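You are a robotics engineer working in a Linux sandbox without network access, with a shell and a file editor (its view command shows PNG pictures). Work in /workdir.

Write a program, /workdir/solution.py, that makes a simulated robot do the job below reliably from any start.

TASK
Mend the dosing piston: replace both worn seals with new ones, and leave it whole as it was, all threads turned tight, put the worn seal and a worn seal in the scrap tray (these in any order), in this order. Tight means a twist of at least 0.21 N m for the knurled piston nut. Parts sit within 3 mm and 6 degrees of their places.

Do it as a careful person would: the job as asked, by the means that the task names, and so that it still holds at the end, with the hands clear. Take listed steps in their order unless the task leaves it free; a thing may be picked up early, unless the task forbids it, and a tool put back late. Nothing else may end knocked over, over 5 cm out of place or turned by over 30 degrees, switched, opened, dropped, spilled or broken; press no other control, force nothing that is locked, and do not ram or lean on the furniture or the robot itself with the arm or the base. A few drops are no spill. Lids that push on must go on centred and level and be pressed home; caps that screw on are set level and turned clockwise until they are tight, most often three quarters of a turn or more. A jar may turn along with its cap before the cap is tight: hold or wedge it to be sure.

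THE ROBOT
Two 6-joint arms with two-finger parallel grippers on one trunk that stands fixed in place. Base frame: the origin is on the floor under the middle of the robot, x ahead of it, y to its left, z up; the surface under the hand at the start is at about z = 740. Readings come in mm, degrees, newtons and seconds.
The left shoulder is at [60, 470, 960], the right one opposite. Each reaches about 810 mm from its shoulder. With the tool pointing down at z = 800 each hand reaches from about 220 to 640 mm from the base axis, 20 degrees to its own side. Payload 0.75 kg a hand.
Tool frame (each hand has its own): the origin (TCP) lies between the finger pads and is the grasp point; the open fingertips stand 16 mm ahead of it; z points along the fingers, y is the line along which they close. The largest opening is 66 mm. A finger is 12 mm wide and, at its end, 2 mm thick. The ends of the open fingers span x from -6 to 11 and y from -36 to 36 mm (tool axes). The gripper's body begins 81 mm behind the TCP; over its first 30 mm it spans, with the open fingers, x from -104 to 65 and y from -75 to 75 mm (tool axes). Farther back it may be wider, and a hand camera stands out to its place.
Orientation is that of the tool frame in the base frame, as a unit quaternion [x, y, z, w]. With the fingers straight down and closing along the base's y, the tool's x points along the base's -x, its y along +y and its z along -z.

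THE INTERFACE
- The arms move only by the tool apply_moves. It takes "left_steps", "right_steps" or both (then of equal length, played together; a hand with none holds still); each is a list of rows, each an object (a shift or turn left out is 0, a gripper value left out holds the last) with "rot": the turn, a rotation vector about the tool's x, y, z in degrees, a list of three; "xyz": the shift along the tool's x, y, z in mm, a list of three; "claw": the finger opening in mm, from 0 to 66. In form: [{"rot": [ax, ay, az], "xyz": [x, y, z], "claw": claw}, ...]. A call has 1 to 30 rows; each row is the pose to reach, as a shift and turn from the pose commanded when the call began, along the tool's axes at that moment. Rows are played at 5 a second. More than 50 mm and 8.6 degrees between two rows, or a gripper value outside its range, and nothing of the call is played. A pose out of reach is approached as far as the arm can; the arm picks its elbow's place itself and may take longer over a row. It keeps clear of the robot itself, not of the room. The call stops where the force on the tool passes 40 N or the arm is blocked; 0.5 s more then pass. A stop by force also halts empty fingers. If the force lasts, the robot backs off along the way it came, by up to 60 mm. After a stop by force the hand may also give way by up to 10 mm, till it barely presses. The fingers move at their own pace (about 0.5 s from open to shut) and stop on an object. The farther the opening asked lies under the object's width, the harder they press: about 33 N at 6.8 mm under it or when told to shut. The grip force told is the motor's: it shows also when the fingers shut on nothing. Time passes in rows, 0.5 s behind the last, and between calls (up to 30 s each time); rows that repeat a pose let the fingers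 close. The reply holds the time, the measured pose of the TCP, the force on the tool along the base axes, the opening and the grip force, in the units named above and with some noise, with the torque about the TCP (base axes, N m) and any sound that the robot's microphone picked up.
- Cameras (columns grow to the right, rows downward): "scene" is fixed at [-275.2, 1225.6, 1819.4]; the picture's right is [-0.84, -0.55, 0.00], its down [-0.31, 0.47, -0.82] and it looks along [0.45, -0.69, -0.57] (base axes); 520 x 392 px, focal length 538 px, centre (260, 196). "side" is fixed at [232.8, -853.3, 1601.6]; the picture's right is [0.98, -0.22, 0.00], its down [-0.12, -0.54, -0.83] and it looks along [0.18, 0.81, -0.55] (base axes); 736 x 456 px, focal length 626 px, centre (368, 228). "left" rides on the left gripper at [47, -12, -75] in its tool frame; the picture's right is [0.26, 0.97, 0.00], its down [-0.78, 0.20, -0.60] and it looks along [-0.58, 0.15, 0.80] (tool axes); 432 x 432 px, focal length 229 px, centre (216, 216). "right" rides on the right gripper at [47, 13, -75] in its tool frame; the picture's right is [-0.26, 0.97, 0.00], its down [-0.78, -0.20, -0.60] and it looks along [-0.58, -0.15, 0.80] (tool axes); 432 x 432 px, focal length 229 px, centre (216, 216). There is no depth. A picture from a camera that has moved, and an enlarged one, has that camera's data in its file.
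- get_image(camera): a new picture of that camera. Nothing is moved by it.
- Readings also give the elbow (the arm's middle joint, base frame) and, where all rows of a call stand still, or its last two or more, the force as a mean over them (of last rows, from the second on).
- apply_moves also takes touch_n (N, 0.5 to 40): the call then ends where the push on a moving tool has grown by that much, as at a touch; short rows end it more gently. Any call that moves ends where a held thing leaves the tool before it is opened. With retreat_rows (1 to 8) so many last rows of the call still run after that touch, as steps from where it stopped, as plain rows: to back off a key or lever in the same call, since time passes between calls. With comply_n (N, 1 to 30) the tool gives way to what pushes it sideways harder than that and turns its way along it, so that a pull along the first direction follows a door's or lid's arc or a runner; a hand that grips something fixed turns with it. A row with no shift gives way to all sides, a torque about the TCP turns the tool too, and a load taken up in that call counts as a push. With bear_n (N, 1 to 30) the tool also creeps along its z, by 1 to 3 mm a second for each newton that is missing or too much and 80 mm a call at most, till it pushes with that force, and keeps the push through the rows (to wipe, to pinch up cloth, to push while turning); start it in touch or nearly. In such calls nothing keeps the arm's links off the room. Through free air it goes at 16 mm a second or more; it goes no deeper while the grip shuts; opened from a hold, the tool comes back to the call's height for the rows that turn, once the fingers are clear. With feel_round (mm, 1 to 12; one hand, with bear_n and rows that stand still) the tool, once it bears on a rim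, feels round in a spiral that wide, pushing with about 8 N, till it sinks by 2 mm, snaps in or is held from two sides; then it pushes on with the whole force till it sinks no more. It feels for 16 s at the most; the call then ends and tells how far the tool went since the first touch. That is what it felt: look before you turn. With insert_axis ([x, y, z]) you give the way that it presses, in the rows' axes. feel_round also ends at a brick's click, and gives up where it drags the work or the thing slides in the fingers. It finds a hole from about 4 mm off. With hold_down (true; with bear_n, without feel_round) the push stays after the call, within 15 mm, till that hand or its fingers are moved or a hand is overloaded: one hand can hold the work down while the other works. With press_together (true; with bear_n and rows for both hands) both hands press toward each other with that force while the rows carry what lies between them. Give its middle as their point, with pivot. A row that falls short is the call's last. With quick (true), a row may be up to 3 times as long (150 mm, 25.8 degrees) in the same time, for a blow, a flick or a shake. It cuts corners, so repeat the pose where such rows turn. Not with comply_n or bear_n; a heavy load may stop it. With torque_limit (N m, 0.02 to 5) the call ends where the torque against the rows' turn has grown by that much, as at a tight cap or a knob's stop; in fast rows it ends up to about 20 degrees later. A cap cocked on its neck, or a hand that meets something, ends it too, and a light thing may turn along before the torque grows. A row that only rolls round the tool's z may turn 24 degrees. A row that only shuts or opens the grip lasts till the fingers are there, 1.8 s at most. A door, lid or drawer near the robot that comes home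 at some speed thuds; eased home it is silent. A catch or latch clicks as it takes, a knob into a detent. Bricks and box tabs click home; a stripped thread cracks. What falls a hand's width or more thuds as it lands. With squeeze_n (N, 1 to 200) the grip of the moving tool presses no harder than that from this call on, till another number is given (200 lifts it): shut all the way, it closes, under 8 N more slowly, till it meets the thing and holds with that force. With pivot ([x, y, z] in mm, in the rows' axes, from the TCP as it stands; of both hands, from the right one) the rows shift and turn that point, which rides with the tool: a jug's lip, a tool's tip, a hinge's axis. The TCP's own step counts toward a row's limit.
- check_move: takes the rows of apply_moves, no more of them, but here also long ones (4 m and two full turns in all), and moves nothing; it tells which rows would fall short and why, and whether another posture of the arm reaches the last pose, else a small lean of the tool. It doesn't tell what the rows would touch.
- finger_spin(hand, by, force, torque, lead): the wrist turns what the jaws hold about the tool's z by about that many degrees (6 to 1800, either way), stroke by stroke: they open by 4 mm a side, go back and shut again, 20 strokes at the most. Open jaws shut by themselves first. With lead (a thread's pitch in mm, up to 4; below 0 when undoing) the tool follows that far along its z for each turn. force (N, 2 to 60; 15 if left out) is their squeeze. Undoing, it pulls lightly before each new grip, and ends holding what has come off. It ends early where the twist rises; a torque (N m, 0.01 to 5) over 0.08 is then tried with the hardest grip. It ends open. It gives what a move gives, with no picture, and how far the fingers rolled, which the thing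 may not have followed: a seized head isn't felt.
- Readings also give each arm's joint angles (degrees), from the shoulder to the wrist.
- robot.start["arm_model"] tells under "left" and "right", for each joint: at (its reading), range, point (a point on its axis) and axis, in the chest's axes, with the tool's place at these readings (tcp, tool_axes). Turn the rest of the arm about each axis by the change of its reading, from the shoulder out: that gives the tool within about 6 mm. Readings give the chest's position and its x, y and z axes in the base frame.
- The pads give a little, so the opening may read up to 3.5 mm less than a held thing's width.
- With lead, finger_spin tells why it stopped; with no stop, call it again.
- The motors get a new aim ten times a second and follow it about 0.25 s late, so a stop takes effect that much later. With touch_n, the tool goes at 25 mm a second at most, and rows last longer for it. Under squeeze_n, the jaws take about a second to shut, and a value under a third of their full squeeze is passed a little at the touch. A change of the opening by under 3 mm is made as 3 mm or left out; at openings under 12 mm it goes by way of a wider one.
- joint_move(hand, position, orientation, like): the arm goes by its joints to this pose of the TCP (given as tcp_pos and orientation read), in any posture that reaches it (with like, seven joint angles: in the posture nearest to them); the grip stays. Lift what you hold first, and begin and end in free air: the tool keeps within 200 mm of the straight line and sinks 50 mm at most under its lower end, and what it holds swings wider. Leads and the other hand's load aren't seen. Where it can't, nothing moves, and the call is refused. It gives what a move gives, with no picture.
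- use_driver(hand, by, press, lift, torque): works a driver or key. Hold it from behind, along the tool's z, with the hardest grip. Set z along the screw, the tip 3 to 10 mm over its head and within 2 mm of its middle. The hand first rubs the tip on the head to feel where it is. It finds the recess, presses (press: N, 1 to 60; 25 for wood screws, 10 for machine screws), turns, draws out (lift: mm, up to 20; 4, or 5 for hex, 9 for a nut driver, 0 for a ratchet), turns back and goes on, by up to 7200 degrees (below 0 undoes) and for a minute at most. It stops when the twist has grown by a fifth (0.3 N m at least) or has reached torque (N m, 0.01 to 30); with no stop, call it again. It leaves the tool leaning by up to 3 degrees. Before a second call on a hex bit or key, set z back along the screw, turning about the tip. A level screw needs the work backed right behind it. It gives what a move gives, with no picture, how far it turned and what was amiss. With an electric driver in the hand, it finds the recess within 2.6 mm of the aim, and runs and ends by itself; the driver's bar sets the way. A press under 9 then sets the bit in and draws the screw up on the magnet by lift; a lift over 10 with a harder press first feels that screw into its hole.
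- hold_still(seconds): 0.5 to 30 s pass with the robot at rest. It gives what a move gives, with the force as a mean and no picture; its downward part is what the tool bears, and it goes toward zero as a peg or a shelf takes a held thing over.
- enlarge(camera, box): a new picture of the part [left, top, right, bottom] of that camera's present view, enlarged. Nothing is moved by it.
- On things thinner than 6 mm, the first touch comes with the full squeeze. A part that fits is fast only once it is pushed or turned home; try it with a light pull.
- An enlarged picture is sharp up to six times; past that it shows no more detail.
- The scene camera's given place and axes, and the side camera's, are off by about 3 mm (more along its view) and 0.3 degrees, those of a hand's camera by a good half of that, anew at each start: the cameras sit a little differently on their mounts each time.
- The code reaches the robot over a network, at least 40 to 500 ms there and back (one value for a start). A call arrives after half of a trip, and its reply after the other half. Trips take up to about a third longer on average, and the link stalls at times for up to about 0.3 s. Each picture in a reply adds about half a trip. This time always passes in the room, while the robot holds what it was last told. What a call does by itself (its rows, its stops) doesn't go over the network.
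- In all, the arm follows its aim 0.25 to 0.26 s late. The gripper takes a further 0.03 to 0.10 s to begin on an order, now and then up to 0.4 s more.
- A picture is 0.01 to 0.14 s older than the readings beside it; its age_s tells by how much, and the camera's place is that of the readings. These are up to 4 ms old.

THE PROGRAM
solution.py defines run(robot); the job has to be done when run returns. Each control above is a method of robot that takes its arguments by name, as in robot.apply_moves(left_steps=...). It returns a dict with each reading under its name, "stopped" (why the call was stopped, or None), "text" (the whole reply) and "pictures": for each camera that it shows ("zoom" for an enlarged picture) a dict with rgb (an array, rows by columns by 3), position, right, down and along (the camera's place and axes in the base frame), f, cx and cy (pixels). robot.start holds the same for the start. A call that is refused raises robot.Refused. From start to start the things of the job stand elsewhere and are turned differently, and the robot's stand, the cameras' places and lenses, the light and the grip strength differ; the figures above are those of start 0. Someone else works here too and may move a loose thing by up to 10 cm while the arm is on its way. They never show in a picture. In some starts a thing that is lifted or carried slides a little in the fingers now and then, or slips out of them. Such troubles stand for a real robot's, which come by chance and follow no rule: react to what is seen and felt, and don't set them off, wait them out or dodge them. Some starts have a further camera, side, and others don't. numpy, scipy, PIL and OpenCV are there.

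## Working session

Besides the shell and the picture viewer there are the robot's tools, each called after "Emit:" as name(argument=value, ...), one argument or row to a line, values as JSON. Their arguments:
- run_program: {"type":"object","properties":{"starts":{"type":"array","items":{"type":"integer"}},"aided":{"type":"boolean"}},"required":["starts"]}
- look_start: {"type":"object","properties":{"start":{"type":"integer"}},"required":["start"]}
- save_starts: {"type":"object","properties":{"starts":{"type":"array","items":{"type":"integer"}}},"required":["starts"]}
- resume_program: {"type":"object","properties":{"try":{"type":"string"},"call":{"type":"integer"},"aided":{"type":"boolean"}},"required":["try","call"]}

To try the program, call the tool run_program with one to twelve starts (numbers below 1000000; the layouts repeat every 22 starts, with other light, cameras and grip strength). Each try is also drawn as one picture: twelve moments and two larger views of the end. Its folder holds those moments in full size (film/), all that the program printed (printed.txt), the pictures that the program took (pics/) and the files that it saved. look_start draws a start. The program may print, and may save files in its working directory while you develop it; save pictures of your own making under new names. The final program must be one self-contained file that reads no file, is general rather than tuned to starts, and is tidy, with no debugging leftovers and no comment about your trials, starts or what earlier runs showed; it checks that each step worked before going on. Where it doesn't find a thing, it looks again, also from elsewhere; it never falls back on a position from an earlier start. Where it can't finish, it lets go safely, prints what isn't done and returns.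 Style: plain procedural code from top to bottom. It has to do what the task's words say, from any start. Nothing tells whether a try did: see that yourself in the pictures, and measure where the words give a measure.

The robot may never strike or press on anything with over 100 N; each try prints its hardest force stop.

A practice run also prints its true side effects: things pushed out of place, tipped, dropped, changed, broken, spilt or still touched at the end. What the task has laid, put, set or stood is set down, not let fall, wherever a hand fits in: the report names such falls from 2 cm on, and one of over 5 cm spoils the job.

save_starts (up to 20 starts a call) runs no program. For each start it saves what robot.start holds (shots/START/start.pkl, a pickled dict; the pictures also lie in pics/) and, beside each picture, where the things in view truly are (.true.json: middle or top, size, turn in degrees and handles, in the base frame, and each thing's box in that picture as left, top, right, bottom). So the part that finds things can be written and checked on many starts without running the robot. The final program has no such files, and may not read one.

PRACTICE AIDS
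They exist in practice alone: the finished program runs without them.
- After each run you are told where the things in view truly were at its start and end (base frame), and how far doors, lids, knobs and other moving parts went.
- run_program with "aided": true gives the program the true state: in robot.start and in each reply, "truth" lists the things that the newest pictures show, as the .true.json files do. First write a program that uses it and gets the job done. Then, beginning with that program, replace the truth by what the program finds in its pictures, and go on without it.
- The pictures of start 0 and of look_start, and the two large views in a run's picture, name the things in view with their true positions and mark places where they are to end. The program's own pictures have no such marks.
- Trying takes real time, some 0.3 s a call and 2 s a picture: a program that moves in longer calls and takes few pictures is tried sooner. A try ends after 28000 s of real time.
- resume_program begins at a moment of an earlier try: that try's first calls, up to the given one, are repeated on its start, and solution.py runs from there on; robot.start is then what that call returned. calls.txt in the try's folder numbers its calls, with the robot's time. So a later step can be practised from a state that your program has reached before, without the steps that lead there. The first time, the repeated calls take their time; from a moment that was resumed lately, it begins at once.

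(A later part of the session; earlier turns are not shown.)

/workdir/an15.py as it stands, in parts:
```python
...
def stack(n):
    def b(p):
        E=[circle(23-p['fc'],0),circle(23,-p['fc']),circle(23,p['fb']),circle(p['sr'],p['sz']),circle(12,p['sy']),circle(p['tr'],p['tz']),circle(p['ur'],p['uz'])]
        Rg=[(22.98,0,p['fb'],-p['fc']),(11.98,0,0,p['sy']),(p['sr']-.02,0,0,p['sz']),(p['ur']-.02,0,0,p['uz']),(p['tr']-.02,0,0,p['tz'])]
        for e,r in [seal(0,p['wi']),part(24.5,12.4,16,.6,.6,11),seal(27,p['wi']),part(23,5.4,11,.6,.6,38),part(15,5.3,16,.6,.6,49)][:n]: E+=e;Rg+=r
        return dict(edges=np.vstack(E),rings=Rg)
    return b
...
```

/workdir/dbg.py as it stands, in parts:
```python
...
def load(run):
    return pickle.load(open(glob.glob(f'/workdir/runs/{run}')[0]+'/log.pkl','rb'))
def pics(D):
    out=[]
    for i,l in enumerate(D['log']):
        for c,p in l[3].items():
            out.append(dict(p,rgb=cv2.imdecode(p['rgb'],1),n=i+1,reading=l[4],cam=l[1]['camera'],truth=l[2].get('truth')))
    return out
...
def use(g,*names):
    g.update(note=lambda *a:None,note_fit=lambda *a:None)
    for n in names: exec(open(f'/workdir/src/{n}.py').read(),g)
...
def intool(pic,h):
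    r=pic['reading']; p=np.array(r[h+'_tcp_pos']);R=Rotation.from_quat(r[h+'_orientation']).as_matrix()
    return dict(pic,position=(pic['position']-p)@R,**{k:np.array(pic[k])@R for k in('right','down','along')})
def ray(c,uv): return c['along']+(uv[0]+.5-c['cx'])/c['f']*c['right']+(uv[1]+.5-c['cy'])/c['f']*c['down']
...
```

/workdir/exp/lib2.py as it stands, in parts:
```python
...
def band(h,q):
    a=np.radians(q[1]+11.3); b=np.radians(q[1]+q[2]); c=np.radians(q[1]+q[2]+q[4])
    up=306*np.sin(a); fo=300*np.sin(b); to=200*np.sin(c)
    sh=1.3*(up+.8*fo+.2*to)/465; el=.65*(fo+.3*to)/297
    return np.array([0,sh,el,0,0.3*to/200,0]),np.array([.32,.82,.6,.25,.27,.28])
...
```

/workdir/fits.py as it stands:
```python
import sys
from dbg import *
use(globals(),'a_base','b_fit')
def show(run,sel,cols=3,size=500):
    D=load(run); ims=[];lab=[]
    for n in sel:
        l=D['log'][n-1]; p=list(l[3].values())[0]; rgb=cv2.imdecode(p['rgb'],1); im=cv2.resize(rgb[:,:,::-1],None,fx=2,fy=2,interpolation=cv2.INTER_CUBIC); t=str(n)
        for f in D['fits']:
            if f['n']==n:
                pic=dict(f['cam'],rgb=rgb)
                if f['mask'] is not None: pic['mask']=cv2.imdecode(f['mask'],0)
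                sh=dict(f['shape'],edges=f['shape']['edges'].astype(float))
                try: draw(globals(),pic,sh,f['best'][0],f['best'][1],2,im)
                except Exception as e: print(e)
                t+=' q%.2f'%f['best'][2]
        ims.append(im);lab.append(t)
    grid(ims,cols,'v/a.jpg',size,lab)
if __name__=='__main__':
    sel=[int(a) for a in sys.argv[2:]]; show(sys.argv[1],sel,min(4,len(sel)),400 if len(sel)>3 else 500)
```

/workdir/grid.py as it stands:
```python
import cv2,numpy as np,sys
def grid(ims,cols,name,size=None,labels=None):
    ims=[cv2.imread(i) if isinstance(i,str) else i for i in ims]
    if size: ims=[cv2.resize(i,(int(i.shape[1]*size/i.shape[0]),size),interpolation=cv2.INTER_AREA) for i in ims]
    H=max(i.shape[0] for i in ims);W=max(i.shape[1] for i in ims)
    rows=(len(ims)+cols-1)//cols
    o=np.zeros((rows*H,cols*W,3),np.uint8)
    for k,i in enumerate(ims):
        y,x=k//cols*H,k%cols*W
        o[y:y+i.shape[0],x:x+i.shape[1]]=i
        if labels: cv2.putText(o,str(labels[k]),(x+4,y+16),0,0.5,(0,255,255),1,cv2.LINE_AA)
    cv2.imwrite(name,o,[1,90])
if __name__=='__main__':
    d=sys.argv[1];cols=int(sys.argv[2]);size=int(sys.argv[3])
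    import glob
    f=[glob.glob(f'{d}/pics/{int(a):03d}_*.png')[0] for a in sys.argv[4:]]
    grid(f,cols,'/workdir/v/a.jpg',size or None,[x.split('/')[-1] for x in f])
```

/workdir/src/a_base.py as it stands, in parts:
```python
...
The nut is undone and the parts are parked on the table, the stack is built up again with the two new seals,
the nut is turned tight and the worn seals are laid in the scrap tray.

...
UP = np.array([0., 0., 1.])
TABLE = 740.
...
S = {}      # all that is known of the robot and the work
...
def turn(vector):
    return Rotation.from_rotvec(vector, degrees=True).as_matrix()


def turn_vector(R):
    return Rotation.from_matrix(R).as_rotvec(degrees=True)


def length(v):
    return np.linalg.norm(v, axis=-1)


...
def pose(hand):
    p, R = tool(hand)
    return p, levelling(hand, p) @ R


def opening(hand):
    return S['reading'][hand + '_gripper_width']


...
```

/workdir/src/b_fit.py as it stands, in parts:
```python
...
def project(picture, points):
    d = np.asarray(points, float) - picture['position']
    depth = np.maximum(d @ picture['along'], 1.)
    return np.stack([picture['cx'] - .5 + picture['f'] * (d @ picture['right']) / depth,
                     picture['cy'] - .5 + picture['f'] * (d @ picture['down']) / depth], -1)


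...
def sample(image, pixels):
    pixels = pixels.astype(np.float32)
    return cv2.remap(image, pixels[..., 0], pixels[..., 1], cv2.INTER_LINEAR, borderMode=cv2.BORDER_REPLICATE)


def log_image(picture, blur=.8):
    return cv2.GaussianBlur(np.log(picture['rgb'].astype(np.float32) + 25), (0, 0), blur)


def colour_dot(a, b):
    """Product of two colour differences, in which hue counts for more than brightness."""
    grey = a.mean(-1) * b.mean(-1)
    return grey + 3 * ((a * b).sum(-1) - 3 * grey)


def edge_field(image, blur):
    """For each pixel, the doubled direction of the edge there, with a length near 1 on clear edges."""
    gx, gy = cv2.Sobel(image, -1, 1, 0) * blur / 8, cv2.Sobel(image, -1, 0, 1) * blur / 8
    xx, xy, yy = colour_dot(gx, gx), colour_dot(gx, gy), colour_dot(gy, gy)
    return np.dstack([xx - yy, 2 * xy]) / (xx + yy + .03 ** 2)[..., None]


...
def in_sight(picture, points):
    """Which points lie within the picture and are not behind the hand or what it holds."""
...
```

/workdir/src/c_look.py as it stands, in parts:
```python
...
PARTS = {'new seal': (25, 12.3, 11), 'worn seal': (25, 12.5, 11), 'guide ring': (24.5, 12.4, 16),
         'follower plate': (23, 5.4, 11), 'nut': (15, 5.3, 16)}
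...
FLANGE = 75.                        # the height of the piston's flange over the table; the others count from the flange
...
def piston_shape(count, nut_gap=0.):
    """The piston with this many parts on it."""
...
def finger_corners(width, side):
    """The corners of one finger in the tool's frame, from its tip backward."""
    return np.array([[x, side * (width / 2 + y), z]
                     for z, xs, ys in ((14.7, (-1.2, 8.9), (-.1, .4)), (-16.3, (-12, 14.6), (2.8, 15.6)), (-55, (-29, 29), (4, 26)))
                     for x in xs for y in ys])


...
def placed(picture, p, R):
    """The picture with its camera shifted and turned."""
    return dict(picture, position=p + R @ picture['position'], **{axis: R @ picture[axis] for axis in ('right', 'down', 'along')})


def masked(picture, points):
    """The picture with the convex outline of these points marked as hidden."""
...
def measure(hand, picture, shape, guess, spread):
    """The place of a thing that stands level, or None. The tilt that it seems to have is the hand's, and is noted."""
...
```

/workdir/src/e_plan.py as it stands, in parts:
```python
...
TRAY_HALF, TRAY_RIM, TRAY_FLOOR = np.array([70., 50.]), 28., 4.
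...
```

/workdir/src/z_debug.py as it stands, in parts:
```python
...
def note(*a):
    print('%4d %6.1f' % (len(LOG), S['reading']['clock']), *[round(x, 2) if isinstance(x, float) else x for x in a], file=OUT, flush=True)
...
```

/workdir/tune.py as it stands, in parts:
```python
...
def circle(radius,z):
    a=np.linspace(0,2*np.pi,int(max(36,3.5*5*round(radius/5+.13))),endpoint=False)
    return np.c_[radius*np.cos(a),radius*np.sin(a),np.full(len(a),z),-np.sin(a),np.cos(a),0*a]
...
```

```bash
cd /workdir; sed -n '/CHECKPOINT/,$p' runs/016_start6/log.txt
```

```text
 142  221.6 CHECKPOINT new seal
 142  221.6 pick new seal [338.  -4. 740.] 1.02 -0.0 0
 147  228.2   measure [-0.28 -0.19  0.43] [0.03 0.17] 0.84
 149  230.3   measure [ 0.23 -0.39 -0.11] [0.06 0.3 ] 0.88
 152  234.0    settled 2 [-0.33 -0.13  0.28]
 153  236.5   shut 48.1 3.8
 157  241.6   held [ 2.99  0.3  18.95] [-0.51  0.3   1.43] [1.09 0.48] 0.72
 157  241.6   measure [ 1.86  1.36 -0.85] [ 0.08 -0.45] 0.81
 161  247.8    settled 2 [-0.05  0.2   0.09]
 163  248.9   enter [ 0.25 -0.4  -0.01] [1.9, -2.6, -0.1]
 164  249.8   enter [ 0.45 -0.6  -2.31] [2.7, -2.1, 0.8]
 165  250.7   enter [ 0.55 -1.4  -4.61] [2.7, -0.6, 1.0]
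 166  250.7     TRUTH entered [('new s', [443.0, 113.0, 854.0], 1)]
 167  253.3   push [ 0.45 -1.5   0.39] [0.4, 0.5, 1.1]
 168  254.9   push [ 0.85 -2.2  -0.81] [-3.3, 5.2, 5.2]
 169  256.2   push [ 1.25 -2.3  -1.21] [-4.1, 4.8, 10.3]
 170  256.2   held [ 4.23  0.07 16.8 ] [ 1.23 -0.23 -2.15] [0.13 0.94] 0.6
 173  258.8     TRUTH put [('new s', [443.0, 112.0, 820.0], 0)]
 173  258.8 CHECKPOINT guide ring
 173  258.8 pick guide ring [273.3  111.29 740.65] 31.25 -0.0 80
 178  266.5   measure [-0.42  0.63 -0.06] [-0.05  0.75] 0.68
 180  268.6   measure [-0.3  -0.26  0.53] [-0.01 -0.13] 0.77
 181  270.6    settled 0 [ 0.76  0.33 -0.11]
 182  272.1   shut 47.9 33.1
 186  278.3   held [ 4.67  0.18 19.38] [1.17 0.18 0.26] [-0.32 -0.32] 0.75
 186  278.3   measure [0.98 0.22 1.18] [ 0.11 -0.95] 0.84
 188  282.2    settled 0 [-0.44  0.2   0.3 ]
 190  283.3   enter [ 0.36 -0.3   0.6 ] [1.7, -2.1, 0.0]
 191  284.2   enter [ 0.46 -0.6  -2.5 ] [1.7, -3.2, -0.3]
 192  285.1   enter [ 0.26 -1.   -5.  ] [1.4, -2.0, 0.1]
 193  285.1     TRUTH entered [('guide', [442.0, 113.0, 856.0], 2), ('new s', [443.0, 112.0, 820.0], 0)]
 194  287.0   push [-0.14 -1.    0.1 ] [-0.4, 0.6, 1.8]
 195  288.1   push [ 0.06 -1.2  -0.1 ] [-2.0, 1.3, 6.0]
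 196  289.4   push [ 0.46 -1.4  -0.7 ] [-3.7, 2.5, 12.9]
 197  289.4   held [ 4.92  0.19 19.5 ] [0.24 0.02 0.12] [-1.67 -0.29] 0.59
 200  292.0     TRUTH put [('guide', [442.0, 113.0, 834.0], 0), ('new s', [443.0, 112.0, 820.0], 0)]
 200  292.0 CHECKPOINT new seal
 200  292.0 pick new seal [421. -54. 740.] 56.01 -13.86 0
 205  298.4   measure [-0.68 -0.08  0.41] [0.74 0.28] 0.81
 207  300.5   measure [-0.31 -0.11 -0.06] [ 0.13 -0.04] 0.85
 214  308.0    settled 5 [-1.1   1.04 -0.9 ]
 215  310.5   shut 46.4 4.5
 219  315.7   held [ 2.74  0.25 18.36] [-2.39  0.25  0.32] [-13.53   0.11] 0.73
 219  315.7   measure [ 0.94 -1.14 -0.15] [-0.47 -0.64] 0.63
 222  321.1    settled 1 [ 0.16 -0.41 -0.1 ]
 224  322.2   enter [ 0.76 -1.11  0.4 ] [1.4, -1.9, 0.0]
 225  323.1   enter [ 1.46 -1.31 -2.7 ] [1.7, -0.7, 0.6]
 226  324.0   enter [ 1.26 -2.61 -5.2 ] [-0.6, -1.2, 3.4]
 227  324.0     TRUTH entered [('new s', [443.0, 112.0, 855.0], 3), ('guide', [442.0, 113.0, 834.0], 0), ('new s', [443.0, 112.0, 820.0], 0)]
 228  325.8   push [ 0.56 -2.21  0.  ] [-2.4, 2.3, 0.9]
 229  326.9   push [ 0.06 -2.51 -2.5 ] [-1.1, 0.5, 7.5]
 230  328.2   push [ 0.86 -3.21 -3.5 ] [-1.9, 2.5, 9.4]
 231  328.2   held [ 3.75  0.04 15.91] [ 1.01 -0.21 -2.45] [-15.02   0.39] 0.66
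 234  330.5     TRUTH put [('new s', [442.0, 112.0, 847.0], 0), ('guide', [442.0, 112.0, 834.0], 0), ('new s', [442.0, 112.0, 820.0], 0)]
 234  330.5 CHECKPOINT follower plate
 234  330.5 pick follower plate [344.03  71.43 740.44] 29.4 -0.0 -60
 239  338.0   measure [-0.67  0.15  0.16] [0.01 0.83] 0.75
 241  340.2   measure [-0.01 -0.32 -0.15] [0.07 0.32] 0.8
 242  342.1    settled 0 [-0.24 -0.11  0.21]
 243  343.6   shut 45.0 33.1
 247  349.8   held [ 3.78  0.13 17.67] [0.28 0.13 0.15] [0.18 0.05] 0.82
 247  349.8   measure [ 2.11 -0.25 -0.83] [-0.23 -1.28] 0.79
 254  357.5    settled 5 [-0.1   0.02 -0.31]
 256  358.6   enter [ 0.1  -0.08 -3.31] [2.7, -3.7, -1.2]
 257  359.6   enter [-0.4  -0.18 -7.71] [3.0, -4.1, -1.3]
 258  360.5   enter [ -0.4   -0.58 -12.01] [3.8, -2.8, -1.0]
 259  360.5     TRUTH entered [('new s', [442.0, 112.0, 847.0], 0), ('guide', [442.0, 112.0, 834.0], 0), ('new s', [442.0, 112.0, 820.0], 0), ('follo', [442.0, 113.0, 870.0], 2)]
 260  362.3   push [-0.7  -0.58  0.79] [-3.6, 2.9, -1.1]
 261  363.4   push [-0.5  -1.28 -0.41] [-0.2, 0.0, 10.9]
 262  364.7   push [-0.2  -1.58 -0.61] [-4.7, 6.8, 10.0]
 263  364.7   held [ 4.16  0.18 17.5 ] [ 0.38  0.05 -0.16] [-1.9  -0.15] 0.71
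 266  367.1     TRUTH put [('new s', [442.0, 112.0, 847.0], 0), ('guide', [442.0, 112.0, 834.0], 0), ('new s', [442.0, 112.0, 820.0], 0), ('follo', [442.0, 112.0, 858.0], 0)]
 266  367.1 CHECKPOINT nut
 266  367.1 pick nut [514.04 190.81 740.88] 17.99 -0.0 -60
 271  374.2   measure [-1.55  0.86  0.02] [0.34 0.95] 0.82
 273  376.3   measure [ 0.47 -0.08 -0.23] [-0.17  0.21] 0.83
 274  378.2    settled 0 [ 0.76 -0.45  0.63]
 275  379.7   shut 28.9 33.0
 279  385.4   held [ 0.68  0.15 19.79] [0.68 0.15 0.67] [-0.24 -0.05] 0.81
 279  385.4   measure [ 1.54 -1.22 -0.06] [-0.94 -0.78] 0.68
 281  392.4    settled 0 [ 0.39 -0.02  0.17]
 283  393.5   enter [ 0.59 -0.42 -1.43] [3.1, -3.8, 0.3]
 284  394.4   enter [ 0.19 -0.92 -2.43] [1.2, -1.8, 4.4]
 285  395.3   enter [-0.81 -1.62 -4.73] [1.4, -2.6, 3.7]
 286  395.3     TRUTH entered [('new s', [442.0, 112.0, 847.0], 0), ('guide', [442.0, 112.0, 834.0], 0), ('new s', [442.0, 112.0, 820.0], 0), ('follo', [442.0, 112.0, 858.0], 0), ('knurl', [442.0, 112.0, 881.0], 0)]
 287  395.3     TRUTH put [('new s', [442.0, 112.0, 847.0], 0), ('guide', [442.0, 112.0, 834.0], 0), ('new s', [442.0, 112.0, 820.0], 0), ('follo', [442.0, 112.0, 858.0], 0), ('knurl', [442.0, 112.0, 881.0], 0)]
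 288  399.1   turned 149.2 28.1 [-0.26 -1.61  7.44] [-0.06, 0.13, 0.07]
 292  404.4   nut [-0.67 -1.75  6.55] 0.75 [-0.86 -1.01 74.96] [ 0.9  -0.84]
 292  404.4    settled 0 [-0.18  0.73  0.3 ]
 293  406.4   shut 29.1 32.3
 294  409.6   turned 149.0 29.1 [-1.16 -1.41  6.54] [-0.07, 0.1, 0.05]
 298  414.9   nut [-0.55 -1.69  5.38] 0.77 [-0.86 -1.31 74.26] [ 1.08 -0.97]
 298  414.9    settled 0 [-0.31  0.38  0.76]
 299  416.8   shut 28.9 33.0
 300  420.1   turned 149.2 28.1 [-0.86 -1.41  5.44] [-0.06, 0.01, 0.06]
 304  425.4   nut [-0.93 -1.11  3.97] 0.75 [-0.56 -1.11 72.76] [ 1.19 -1.2 ]
 304  425.4    settled 0 [ 0.37 -0.    0.67]
 305  427.3   shut 28.3 33.1
 306  430.8   turned 149.5 28.1 [ 0.04 -1.61  4.44] [-0.01, 0.09, 0.03]
 310  436.1   nut [-0.49 -1.78  2.91] 0.74 [ 0.34 -1.11 72.16] [ 1.6  -1.23]
 315  441.0    settled 5 [0.53 0.06 1.03]
 316  442.5   shut 28.9 33.2
 317  445.8   turned 149.2 28.1 [ 0.54 -1.91  3.84] [-0.04, -0.08, 0.04]
 321  451.2   nut [-0.56 -1.7   1.6 ] 0.74 [ 0.84 -1.81 70.96] [ 2.17 -1.81]
 322  452.5    settled 1 [ 0.8   0.18 -0.65]
 323  454.0   shut 29.2 32.6
 324  456.7   slow -100 -100.5 [0.31, 0.58, 0.07] 29.4
 325  459.6   slow -50 -50.3 [-0.01, 0.07, 0.08] 29.5
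 326  462.5   slow 0 -0.3 [-0.17, 0.15, 0.09] 29.1
 327  465.4   slow 50 49.6 [0.0, 0.53, 0.03] 29.2
 328  468.2   slow 100 99.5 [0.3, 0.39, 0.09] 29.4
 329  471.1   slow 150 149.6 [-0.09, 0.06, 0.07] 29.2
 329  471.1   turned 149.6 29.2 [-0.76 -1.41  0.44] [-0.09, 0.06, 0.07]
 333  476.4   nut [-0.79 -1.94  0.44] 0.76 [-1.06 -1.41 68.46] [ 2.03 -1.99]
 333  476.4    settled 0 [-0.27  0.53 -0.1 ]
 334  478.3   shut 28.9 33.4
 335  481.0   slow -100 -100.7 [0.28, 0.31, 0.07] 28.9
 336  483.9   slow -50 -50.6 [0.15, -0.02, 0.09] 28.3
 337  486.8   slow 0 -0.4 [-0.12, 0.26, 0.09] 27.9
 338  489.7   slow 50 49.4 [0.09, 0.61, 0.07] 28.1
 339  492.6   slow 100 99.3 [0.12, 0.23, 0.08] 28.3
 340  495.4   slow 150 149.7 [0.0, 0.0, 0.07] 28.1
 340  495.4   turned 149.7 28.1 [-0.46 -1.51 -0.56] [0.0, 0.0, 0.07]
 344  500.8   nut [-0.37 -2.15 -0.96] 0.75 [-0.26 -1.61 67.36] [ 2.4  -2.25]
 344  500.8    settled 0 [0.11 0.54 0.21]
 345  502.7   shut 29.1 32.7
 346  505.8   slow -100 -100.7 [0.11, 0.52, 0.19] 29.2
 347  508.7   slow -50 -50.7 [0.25, 0.23, 0.33] 28.2
 348  513.6   slow 0 -1.6 [-0.08, 0.18, 0.48] 28.1
 349  517.7   slow 50 49.7 [0.12, 0.16, 0.04] 24.6
 350  519.9 STOPPED stopped in row 5 (left hand): the held thing left the tool; the commanded pose is now the measured one []
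```

```bash
cd /workdir; python3 - <<'E'
from dbg import *
D=load('016_start6')
for i in range(344,350):
    r=D['log'][i][2]
    print(i+1,r['left_tcp_pos'],r['left_joint angles'],r['left_contact_force'],r['left_ft_torque'],r['left_gripper_width'],r['left_finger_force'],[k for k in r if not k.startswith(('left','right','chest','clock','text','truth','stopped'))])
print(D['log'][348][2]['text'][:300])
E
python3 fits.py 016_start6 157 162 170 219 247 255 279 344; python3 -c "
import cv2; im=cv2.imread('/workdir/runs/016_start6/film.png'); cv2.imwrite('/workdir/v/c.jpg',im[600:])"
```

```text
345 [442.0, 112.4, 883.7] [43.8, 35.4, 0.0, 71.5, -1.8, 69.0, 149.9] [1.3, -0.3, 0.5] [-0.12, 0.46, -0.04] 29.1 32.7 []
346 [441.9, 112.5, 883.7] [43.7, 35.3, 0.0, 71.6, -1.5, 69.1, 100.7] [1.7, -1.2, 0.3] [0.11, 0.52, 0.19] 29.2 33.1 []
347 [441.7, 112.5, 883.7] [43.7, 35.3, 0.0, 71.6, -1.6, 69.1, 50.7] [0.1, -0.9, 0.6] [0.25, 0.23, 0.33] 28.2 33.0 []
348 [441.8, 112.5, 883.7] [43.7, 35.3, 0.0, 71.6, -1.6, 69.1, 1.6] [-1.3, -0.1, -0.9] [-0.08, 0.18, 0.48] 28.1 32.8 []
349 [442.6, 122.5, 883.4] [43.1, 35.2, 0.0, 71.9, -2.2, 70.4, -49.7] [-5.8, 8.3, 6.0] [0.12, 0.16, 0.04] 24.6 33.1 []
350 [452.1, 131.4, 881.7] [41.9, 35.1, 0.0, 72.3, -2.9, 69.5, -67.6] [0.7, -0.3, 0.3] [0.06, 0.02, 0.01] 0.0 24.1 []
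clock: 517.7
left_tcp_pos: [442.6, 122.5, 883.4]
left_orientation: [0.728, 0.685, 0.02, 0.021]
left_contact_force: [-5.8, 8.3, 6.0]
left_ft_torque: [0.12, 0.16, 0.04]
left_gripper_width: 24.6
left_finger_force: 33.1
left_joint angles: [43.1, 35.2, 0.0, 71.9, -2.2, 70.4, -49.7]
left_elbow: [221.9, 31
```

View /workdir/v/a.jpg

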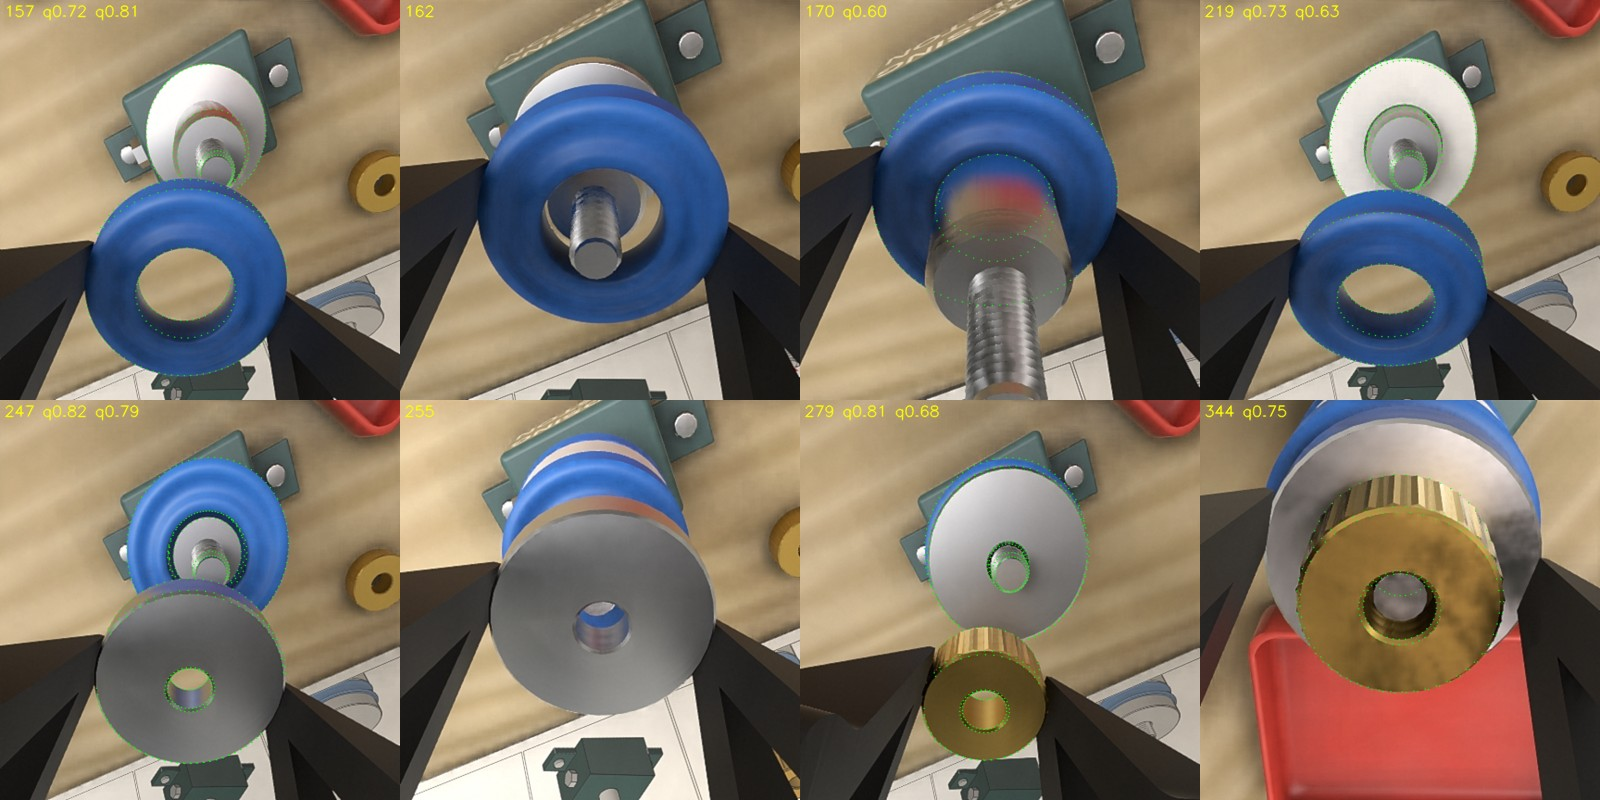

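View /workdir/v/c.jpg

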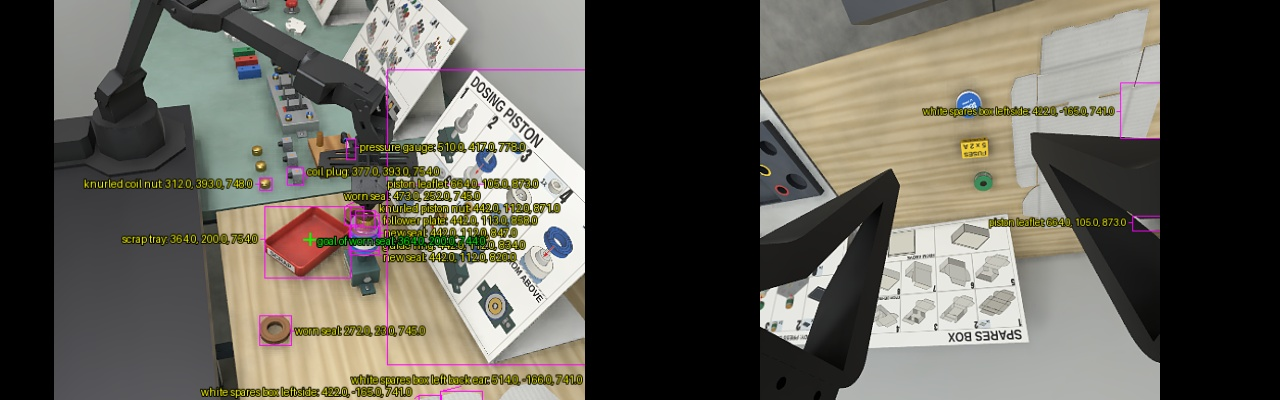

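```bash
cd /workdir; cat > src/d_spot.py <<'E'


# ---------------------------------------------------------------- spotting things in wide pictures

CELL, MAP_HALF = 2., 330.       # the map of the table round the piston


def grid_points(centre, half, step, z):
    """Points over a square of the table. Rows run along x, columns along y."""
    line_of = np.arange(-half, half + .1, step)
    return np.stack(np.meshgrid(centre[0] + line_of, centre[1] + line_of, [z], indexing='ij'), -1)[:, :, 0]


def peaks(points, score, count, apart):
    """The best few points that lie apart from each other, each with its score."""
    found, score = [], score.copy()
    while len(found) < count and score.max(initial=0) > 0:
        found.append((score.max(), points[score.argmax()]))
        score[length(points - found[-1][1]) < apart] = 0
    return found


def piston_candidates(picture):
    """Places where the picture shows the piston's colours in their order: block, seal, ring, seal, plate and nut."""
    teal, brown, white, steel, brass = (60, 85, 85), (115, 75, 50), (200, 198, 190), (165, 165, 165), (175, 145, 70)
    bands = [(25, -68, 0, teal), (25, -56, 0, teal), (25, -44, 0, teal), (25, 5.5, 0, brown), (24.5, 19, 0, white), (25, 32.5, 0, brown),
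             (19, 49, 1, steel), (15, 57, 0, brass), (10, 65, 1, brass)]
    a = np.radians(np.arange(0, 360, 36))
    rays = np.c_[np.cos(a), np.sin(a), 0 * a]
    spots = np.vstack([radius * rays + z * UP for radius, z, _, _ in bands])
    normals = np.vstack([rays * (1 - flat) + UP * flat for _, _, flat, _ in bands])
    colours = np.log(np.repeat([band[3] for band in bands], len(a), 0) + 25.)
    places = grid_points([450, 0], 480, 4, TABLE + FLANGE).reshape(-1, 3)
    places = places[(places[:, 0] > 220) & (places[:, 0] < 720) & in_sight(picture, places)]
    if not len(places):
        return []
    sight = picture['position'] - places
    weights = np.maximum(sight / length(sight)[:, None] @ normals.T - .15, 0)
    weights /= weights.sum(1, keepdims=True)
    seen = sample(log_image(picture), project(picture, places[:, None] + spots))
    seen, model = (c - (c * weights[..., None]).sum(1, keepdims=True) for c in (seen, colours[None]))
    both, seen, model = ((colour_dot(c, d) * weights).sum(1) for c, d in ((seen, model), (seen, seen), (model, model)))
    return peaks(places, 2 * both / (seen + model), 3, 60)


def has_colour(rgb, kind):
    red, green, blue = np.moveaxis(rgb.astype(float) + 8, -1, 0)
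    if kind == 'new seal':
        return blue > 1.3 * red
    if kind == 'worn seal':
        return (red > 1.25 * green) & (red < 2 * green)
    if kind == 'tray':
        return red > 1.45 * green + .5 * np.abs(green - blue)
    if kind == 'nut':
        return (green > 1.25 * blue) & (red < 1.5 * green)
    return (blue > .78 * red) & (blue < 1.3 * red)


def face_share(picture, kind, places):
    """How much of a part's top face has its colour, for a part at each of these places."""
    outer, bore, height = PARTS[kind]
    face = circle((outer + bore) / 2, height)[::3, :3]
    return has_colour(sample(picture['rgb'], project(picture, places[:, None] + face)), kind).mean(1)


def rings_in(picture, kind):
    """The parts of this kind that lie flat on the table in this picture, as (quality, place)."""
    outer, bore, height = PARTS[kind]
    places = grid_points(picture['position'], 300, 1.5, S['piston'][2] - FLANGE).reshape(-1, 3)
    foot, behind = S['leaflet']
    places = places[in_sight(picture, places + UP * height) & ((places - foot) @ behind < 0)]
    outline, field = np.vstack([circle(outer, height - 1)[::2], circle(bore, height - 1)[::2]]), edge_field(log_image(picture, 1.2), 1.2)
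    score = np.zeros(len(places))
    for first in range(0, len(places), 20000):
        some = first + np.flatnonzero(face_share(picture, kind, places[first:first + 20000]) > .6)
        if len(some):
            pixels = project(picture, places[some, None] + outline[:, :3])
            along = project(picture, places[some, None] + outline[:, :3] + outline[:, 3:]) - pixels
            (tx, ty), edges = np.moveaxis(along / length(along)[..., None], -1, 0), sample(field, pixels)
            score[some] = (edges[..., 0] * (ty ** 2 - tx ** 2) - edges[..., 1] * 2 * tx * ty).mean(1)
    return [(quality, place) for quality, place in peaks(places, score, 4, 20) if quality > .3]


def top_views(pictures, z):
    """The map's cells at this height, their colours in each picture, and whether it shows them."""
    cells = grid_points(S['map centre'], MAP_HALF, CELL, z)
    colours = np.array([sample(cv2.GaussianBlur(picture['rgb'], (0, 0), .7), project(picture, cells)) for picture in pictures])
    seen = [in_sight(picture, cells) & (length(cells - picture['position']) < 1.6 * (picture['position'][2] - z)) for picture in pictures]
    return cells, colours, np.array(seen)


def bare_cells(pictures):
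    """Where any of the pictures shows the table's own colour, which is the commonest one round the piston."""
    cells, colours, seen = top_views(pictures, S['piston'][2] - FLANGE)
    logs, bare = np.log(colours + 25.), np.zeros(cells.shape[:2], bool)
    hues = logs - logs.mean(-1, keepdims=True)
    near = seen & (length(cells[..., :2] - S['piston'][:2]) < 150)
    for light, hue, shown in zip(logs.mean(-1), hues, seen):
        if near.any():
            bare |= shown & (length(hue - np.median(hues[near], 0)) < .11) & (light > np.median(logs[near]) - .6)
    return cv2.morphologyEx(cv2.medianBlur(bare.astype(np.uint8), 3), cv2.MORPH_OPEN, np.ones((5, 5), np.uint8)) > 0, seen.any(0)


def leaflet_line(bare):
    """A point of the line where the bare table ends behind the piston, and the way across it."""
    middle, reach = int(MAP_HALF / CELL), int(110 / CELL)
    ends = CELL * np.array([np.flatnonzero(np.r_[True, column]).max() for column in bare[middle:, middle - reach:middle + reach].T])
    sideways = CELL * np.arange(-reach, reach)
    lines = [(np.median(ends - slope * sideways), slope) for slope in np.arange(-.4, .41, .02)]
    depth, slope = min(lines, key=lambda l: np.minimum(np.abs(ends - l[0] - l[1] * sideways), 8).sum())
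    return np.r_[S['map centre'][:2] + [depth, 0], TABLE], np.array([1, -slope, 0]) / np.hypot(1, slope)


def tray_in(pictures):
    """The middle and the axes of the red tray, or None."""
    cells, colours, seen = top_views(pictures, S['piston'][2] - FLANGE + TRAY_RIM - 3)
    votes = (np.where(has_colour(colours, 'tray'), 1, -.7) * seen).sum(0) / np.maximum(seen.sum(0), 1)
    patch, best = grid_points([0, 0], 90, CELL, 0), (.4, None)
    for angle in range(0, 180, 2):
        axes = turn([0, 0, angle])
        shape = (np.abs(patch @ axes[:, :2]) < TRAY_HALF).all(-1)
        cover = cv2.filter2D(votes.astype(np.float32), -1, (shape / shape.sum()).astype(np.float32), borderType=cv2.BORDER_CONSTANT)
        if cover.max() > best[0]:
            best = (cover.max(), (cells[cover > cover.max() - .003].mean(0) * [1, 1, 0] + UP * TABLE, axes))
    note('  tray', best[0], best[1] and best[1][0])  #D
    return best[1]
E
cat > an16.py <<'E'
from dbg import *
import time
use(globals(),'a_base','b_fit','c_look','d_spot','e_plan')
for i in range(22):
    st=pickle.load(open(f'shots/{i}/start.pkl','rb'))
    T=json.load(open(glob.glob(f'/workdir/shots/{i}/pics/*scene*.true.json')[0]))['things']
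    P=np.array([t['centre'] for t in T if t['name']=='guide ring'][0]); s='%2d'%i; t0=time.time()
    for c in ('scene','side','left','right'):
        if c in st['pictures']:
            s+=' | '+c[:2]+''.join(' %.2f(%d)'%(q,length((p-P)[:2])) for q,p in piston_candidates(st['pictures'][c])[:2])
    print(s,'%.1f'%(time.time()-t0))
E
python3 an16.py
```

```text
 0 | sc 0.74(3) 0.60(212) | si 0.81(1) 0.58(121) | le 0.70(25) 0.50(202) | ri 0.46(607) 0.36(30) 1.7
 1 | sc 0.79(5) 0.55(181) | si 0.74(1) 0.58(117) | le 0.76(20) 0.43(168) | ri 0.47(465) 0.42(166) 1.8
 2 | sc 0.85(2) 0.59(203) | si 0.66(3) 0.47(320) | le 0.68(2) 0.41(158) | ri 0.63(23) 0.49(249) 1.7
 3 | sc 0.79(3) 0.57(71) | si 0.45(243) 0.44(211) | le 0.74(9) 0.45(144) | ri 0.69(9) 0.42(291) 1.6
 4 | sc 0.76(5) 0.62(128) | si 0.77(3) 0.54(127) | le 0.41(139) 0.41(238) | ri 0.45(147) 0.42(455) 1.7
 5 | sc 0.79(9) 0.56(90) | si 0.75(3) 0.58(150) | le 0.78(31) 0.43(242) | ri 0.54(7) 0.37(451) 1.7
 6 | sc 0.80(9) 0.52(167) | si 0.83(4) 0.54(159) | le 0.47(150) 0.47(162) | ri 0.45(469) 0.44(187) 1.7
 7 | sc 0.77(10) 0.62(111) | si 0.77(7) 0.63(152) | le 0.43(39) 0.42(272) | ri 0.44(406) 0.42(132) 1.7
 8 | sc 0.76(5) 0.62(88) | si 0.85(8) 0.60(81) | le 0.48(78) 0.39(76) | ri 0.46(432) 0.44(279) 1.8
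 9 | sc 0.80(2) 0.54(115) | si 0.80(2) 0.52(118) | le 0.40(254) 0.34(158) | ri 0.57(34) 0.37(110) 1.7
10 | sc 0.81(5) 0.56(136) | si 0.73(1) 0.54(322) | le 0.51(87) 0.38(295) | ri 0.48(146) 0.47(112) 1.6
11 | sc 0.73(5) 0.59(117) | si 0.76(14) 0.63(119) | le 0.44(145) 0.39(102) | ri 0.65(649) 0.38(432) 1.4
12 | sc 0.84(3) 0.49(204) | si 0.79(3) 0.53(243) | le 0.76(14) 0.44(272) | ri 0.45(334) 0.37(433) 1.6
13 | sc 0.80(5) 0.56(94) | si 0.82(2) 0.47(236) | le 0.77(20) 0.42(230) | ri 0.47(91) 0.45(453) 1.4
14 | sc 0.77(8) 0.61(93) | si 0.83(6) 0.55(100) | le 0.74(21) 0.46(75) | ri 0.44(455) 0.40(87) 1.5
15 | sc 0.77(8) 0.53(98) | si 0.78(3) 0.57(105) | le 0.43(340) 0.42(297) | ri 0.41(125) 0.36(459) 1.6
16 | sc 0.74(13) 0.57(147) | si 0.80(3) 0.56(155) | le 0.39(186) 0.37(283) | ri 0.50(181) 0.46(272) 1.6
17 | sc 0.83(6) 0.58(111) | si 0.78(11) 0.59(108) | le 0.42(48) 0.36(275) | ri 0.56(578) 0.51(150) 1.7
18 | sc 0.82(10) 0.60(167) | si 0.70(1) 0.49(464) | le 0.67(16) 0.49(121) | ri 0.49(159) 0.39(427) 1.7
19 | sc 0.81(7) 0.59(180) | si 0.81(9) 0.60(197) | le 0.35(39) 0.34(207) | ri 0.61(654) 0.48(202) 1.7
20 | sc 0.69(8) 0.57(124) | si 0.85(4) 0.61(164) | le 0.49(109) 0.44(294) | ri 0.49(118) 0.45(435) 1.7
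21 | sc 0.75(3) 0.68(170) | si 0.77(2) 0.61(629) | le 0.70(7) 0.36(205) | ri 0.52(112) 0.48(170) 1.7
```

```bash
cd /workdir; cat > an17.py <<'E'
from dbg import *
import time
use(globals(),'a_base','b_fit','c_look','d_spot','e_plan')
ims=[]
for run,h in (('013_start12','left'),('013_start9','right'),('013_start5','left'),('013_start16','left')):
    P=pics(load(run)); S.update(tilt={h:np.eye(3)},doubt={h:8.})
    def lk(i):
        S['reading']=P[i]['reading']; pic=intool(P[i],h)
        for side in (-1,1):
            c=finger_corners(opening(h),side); pic=masked(masked(pic,c[:8]),c[4:])
        return placed(pic,*pose(h))
    T=P[0]['truth']+P[2]['truth']+P[4]['truth']; g=lambda n:np.unique([t['centre'] for t in T if t['name']==n],axis=0)
    P0=np.r_[g('guide ring')[0][:2],815]
    print(run,[(round(q,2),(p-P0)[:2]) for q,p in piston_candidates(lk(0))])
    note=print
    S['piston']=S['map centre']=measure(h,lk(1),piston_shape(5),P0+[10,-10,0],30); print(S['piston']-P0)
    pictures=[lk(i) for i in (0,2,4)]; t0=time.time()
    bare,seen=bare_cells(pictures); S['leaflet']=leaflet_line(bare); print('leaflet',S['leaflet'][0]-P0,S['leaflet'][1],g('piston leaflet'))
    tr=tray_in(pictures); print(turn_vector(tr[1]),g('scrap tray'),[t['yaw'] for t in T if t['name']=='scrap tray'][0],time.time()-t0)
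    for p in pictures: print([(round(q,2),c[:2]) for q,c in rings_in(p,'new seal')])
    print(g('new seal'),time.time()-t0)
    for k in ('worn seal','guide ring','follower plate','nut'): print(k,[(round(q,2),c[:2]-P0[:2]) for p in pictures for q,c in rings_in(p,k)])
    cells,col,sn=top_views(pictures,740)
    ims+=[np.ascontiguousarray((c*s[...,None])[::-1,::-1,::-1]) for c,s in zip(col,sn)]+[np.dstack([bare*200+seen*50]*3).astype(np.uint8)[::-1,::-1]]
grid(ims,4,'v/a.jpg')
E
python3 an17.py
```

```text
013_start12 [(np.float64(0.31), array([18., 63.])), (np.float64(0.3), array([70., -9.])), (np.float64(0.27), array([  6., -41.]))]
  measure [-9.21  0.18 -0.16] [-1.43 -0.43] 0.7532049371752826
[-0.75 -4.7  -0.33]
leaflet [179.21  -4.7  -75.  ] [ 1.   -0.04  0.  ] [[662.  86. 873.]]
  tray 0.9938824 [399.25 241.3  740.  ]
[0. 0. 0.] [[399. 245. 754.]] -93.0 0.35498690605163574
[(np.float64(0.92), array([221.57,   3.52]))]
[(np.float64(0.98), array([505.97, 127.31])), (np.float64(0.6), array([222.47,   4.31]))]
[(np.float64(0.98), array([505.97, 128.44]))]
[[222.   6. 745.]
 [506. 133. 745.]] 0.5982518196105957
worn seal []
guide ring [(np.float64(0.49), array([-29.43, -17.98])), (np.float64(0.33), array([  72.57, -274.48])), (np.float64(0.32), array([-9.93, -7.48])), (np.float64(0.33), array([  8.97, -15.69])), (np.float64(0.32), array([-109.53, -267.69])), (np.float64(0.39), array([ 5.97, 10.94])), (np.float64(0.33), array([-103.53,  228.44]))]
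follower plate [(np.float64(0.41), array([-27.93, -17.98])), (np.float64(0.34), array([  75.57, -277.48])), (np.float64(0.35), array([  8.97, -18.69])), (np.float64(0.33), array([-109.53, -273.69])), (np.float64(0.37), array([4.47, 9.44])), (np.float64(0.31), array([-108.03,  234.44]))]
nut [(np.float64(0.49), array([ 20.97, -18.69])), (np.float64(0.44), array([-1.53, 21.44])), (np.float64(0.3), array([166.47, 196.94]))]
013_start9 [(np.float64(0.84), array([ 14., -14.])), (np.float64(0.37), array([  86., -154.])), (np.float64(0.31), array([ 142., -230.]))]
  measure [ 8.4  -7.96 -2.11] [-5.36 -4.56] 0.6325616266891788
[ 1.92  1.42 -3.62]
leaflet [219.52   1.42 -75.  ] [ 0.93 -0.37  0.  ] [[ 574. -345.  873.]]
  tray 0.9728732 [417.92 -40.58 740.  ]
[  0.   0. 150.] [[424. -46. 754.]] -125.0 0.34475135803222656
[(np.float64(0.98), array([ 442.59, -258.18])), (np.float64(0.81), array([268.59, -61.68]))]
[(np.float64(0.98), array([ 446.38, -258.32])), (np.float64(0.97), array([273.88, -61.82]))]
[(np.float64(0.96), array([270.22, -56.76]))]
[[ 274.  -51.  745.]
 [ 432. -264.  745.]] 0.5837793350219727
worn seal [(np.float64(0.33), array([256.88, 178.18]))]
guide ring [(np.float64(0.4), array([ 5.59, -9.18])), (np.float64(0.35), array([  53.59, -258.18])), (np.float64(0.35), array([-114.41, -247.68])), (np.float64(0.33), array([ 118.09, -180.18])), (np.float64(0.41), array([144.38, 257.68])), (np.float64(0.36), array([16.88, 10.18])), (np.float64(0.35), array([183.38, -72.32])), (np.float64(0.3), array([ 81.38, 244.18])), (np.float64(0.52), array([-24.28,  27.24])), (np.float64(0.48), array([-129.28,  108.24])), (np.float64(0.37), array([-7.78, 15.24]))]
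follower plate [(np.float64(0.43), array([ 5.59, -7.68])), (np.float64(0.42), array([ 100.09, -178.68])), (np.float64(0.35), array([28.09, 34.32])), (np.float64(0.35), array([-112.91, -255.18])), (np.float64(0.46), array([ 109.88, -172.82])), (np.float64(0.41), array([144.38, 257.68])), (np.float64(0.36), array([186.38, -75.32])), (np.float64(0.35), array([15.38, 19.18])), (np.float64(0.46), array([-21.28,  27.24])), (np.float64(0.33), array([31.22, 37.74]))]
nut [(np.float64(0.51), array([ -1.91, -18.18])), (np.float64(0.55), array([27.38, 16.18])), (np.float64(0.35), array([229.88, 190.18])), (np.float64(0.34), array([262.88, 191.68])), (np.float64(0.34), array([244.88, 161.68]))]
013_start5 [(np.float64(0.44), array([  26., -131.])), (np.float64(0.36), array([30., 25.])), (np.float64(0.28), array([ 86., -31.]))]
  measure [-27.44  14.47   2.22] [-0.82  4.83] 0.6795930245398375
[-0.33  7.38  1.55]
leaflet [161.25   7.38 -75.  ] [ 1.   -0.02  0.  ] [[647. 160. 873.]]
  tray 0.99077404 [425.67 303.38 740.  ]
[0. 0. 4.] [[419. 297. 754.]] -83.0 0.33664512634277344
[(np.float64(0.98), array([471.89, 166.59])), (np.float64(0.97), array([440.39,  36.09]))]
[(np.float64(0.96), array([471.76, 167.14])), (np.float64(0.79), array([440.26,  38.14]))]
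[(np.float64(0.98), array([472.33, 166.53]))]
[[447.  30. 745.]
 [473. 163. 745.]] 0.5462698936462402
worn seal []
guide ring [(np.float64(0.51), array([-23.61,  -3.91])), (np.float64(0.37), array([  37.89, -117.91])), (np.float64(0.34), array([-4.11,  9.59])), (np.float64(0.33), array([  63.39, -266.41])), (np.float64(0.33), array([13.76, -1.86])), (np.float64(0.38), array([ 9.83, 29.03]))]
follower plate [(np.float64(0.56), array([-20.61,  -0.91])), (np.float64(0.32), array([  64.89, -267.91]))]
nut [(np.float64(0.46), array([25.76, -0.36])), (np.float64(0.5), array([ 2.33, 39.53]))]
013_start16 [(np.float64(0.51), array([  36., -157.])), (np.float64(0.49), array([-4., -5.])), (np.float64(0.42), array([-164.,  -77.]))]
  measure [-20.92   3.76   5.13] [-3.75  4.11] 0.78799682230551
[3.56 6.97 4.66]
leaflet [125.4    6.97 -75.  ] [1.   0.04 0.  ] [[659.  -4. 873.]]
  tray 0.96345913 [437.56 151.97 740.  ]
[ 0.  0. 16.] [[445. 146. 754.]] -78.0 0.3337113857269287
[(np.float64(0.96), array([ 497. , -119.9])), (np.float64(0.95), array([303.5, -37.4]))]
[(np.float64(0.97), array([300.39, -36.64])), (np.float64(0.95), array([ 492.39, -119.14]))]
[]
[[ 297.  -35.  745.]
 [ 483. -130.  745.]] 0.553088903427124
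worn seal []
guide ring [(np.float64(0.4), array([-146. ,  276.6])), (np.float64(0.39), array([ 7. , -8.4])), (np.float64(0.33), array([-255.5,   30.6])), (np.float64(0.32), array([-75.5, 285.6])), (np.float64(0.49), array([-77.9 , 283.27])), (np.float64(0.3), array([13.6 ,  8.77]))]
follower plate [(np.float64(0.41), array([-74. , 287.1])), (np.float64(0.38), array([ 1. , -9.9])), (np.float64(0.35), array([-254. ,  -21.9])), (np.float64(0.33), array([-257. ,   32.1])), (np.float64(0.45), array([-79.4 , 283.27]))]
nut [(np.float64(0.72), array([-144.5,  270.6])), (np.float64(0.41), array([  4. , -20.4])), (np.float64(0.57), array([ 44.39, -27.14])), (np.float64(0.42), array([28.6 ,  8.77])), (np.float64(0.33), array([-41.9 , 203.77])), (np.float64(0.32), array([-68.9 , 194.77])), (np.float64(0.32), array([-11.9 , 290.77]))]
```

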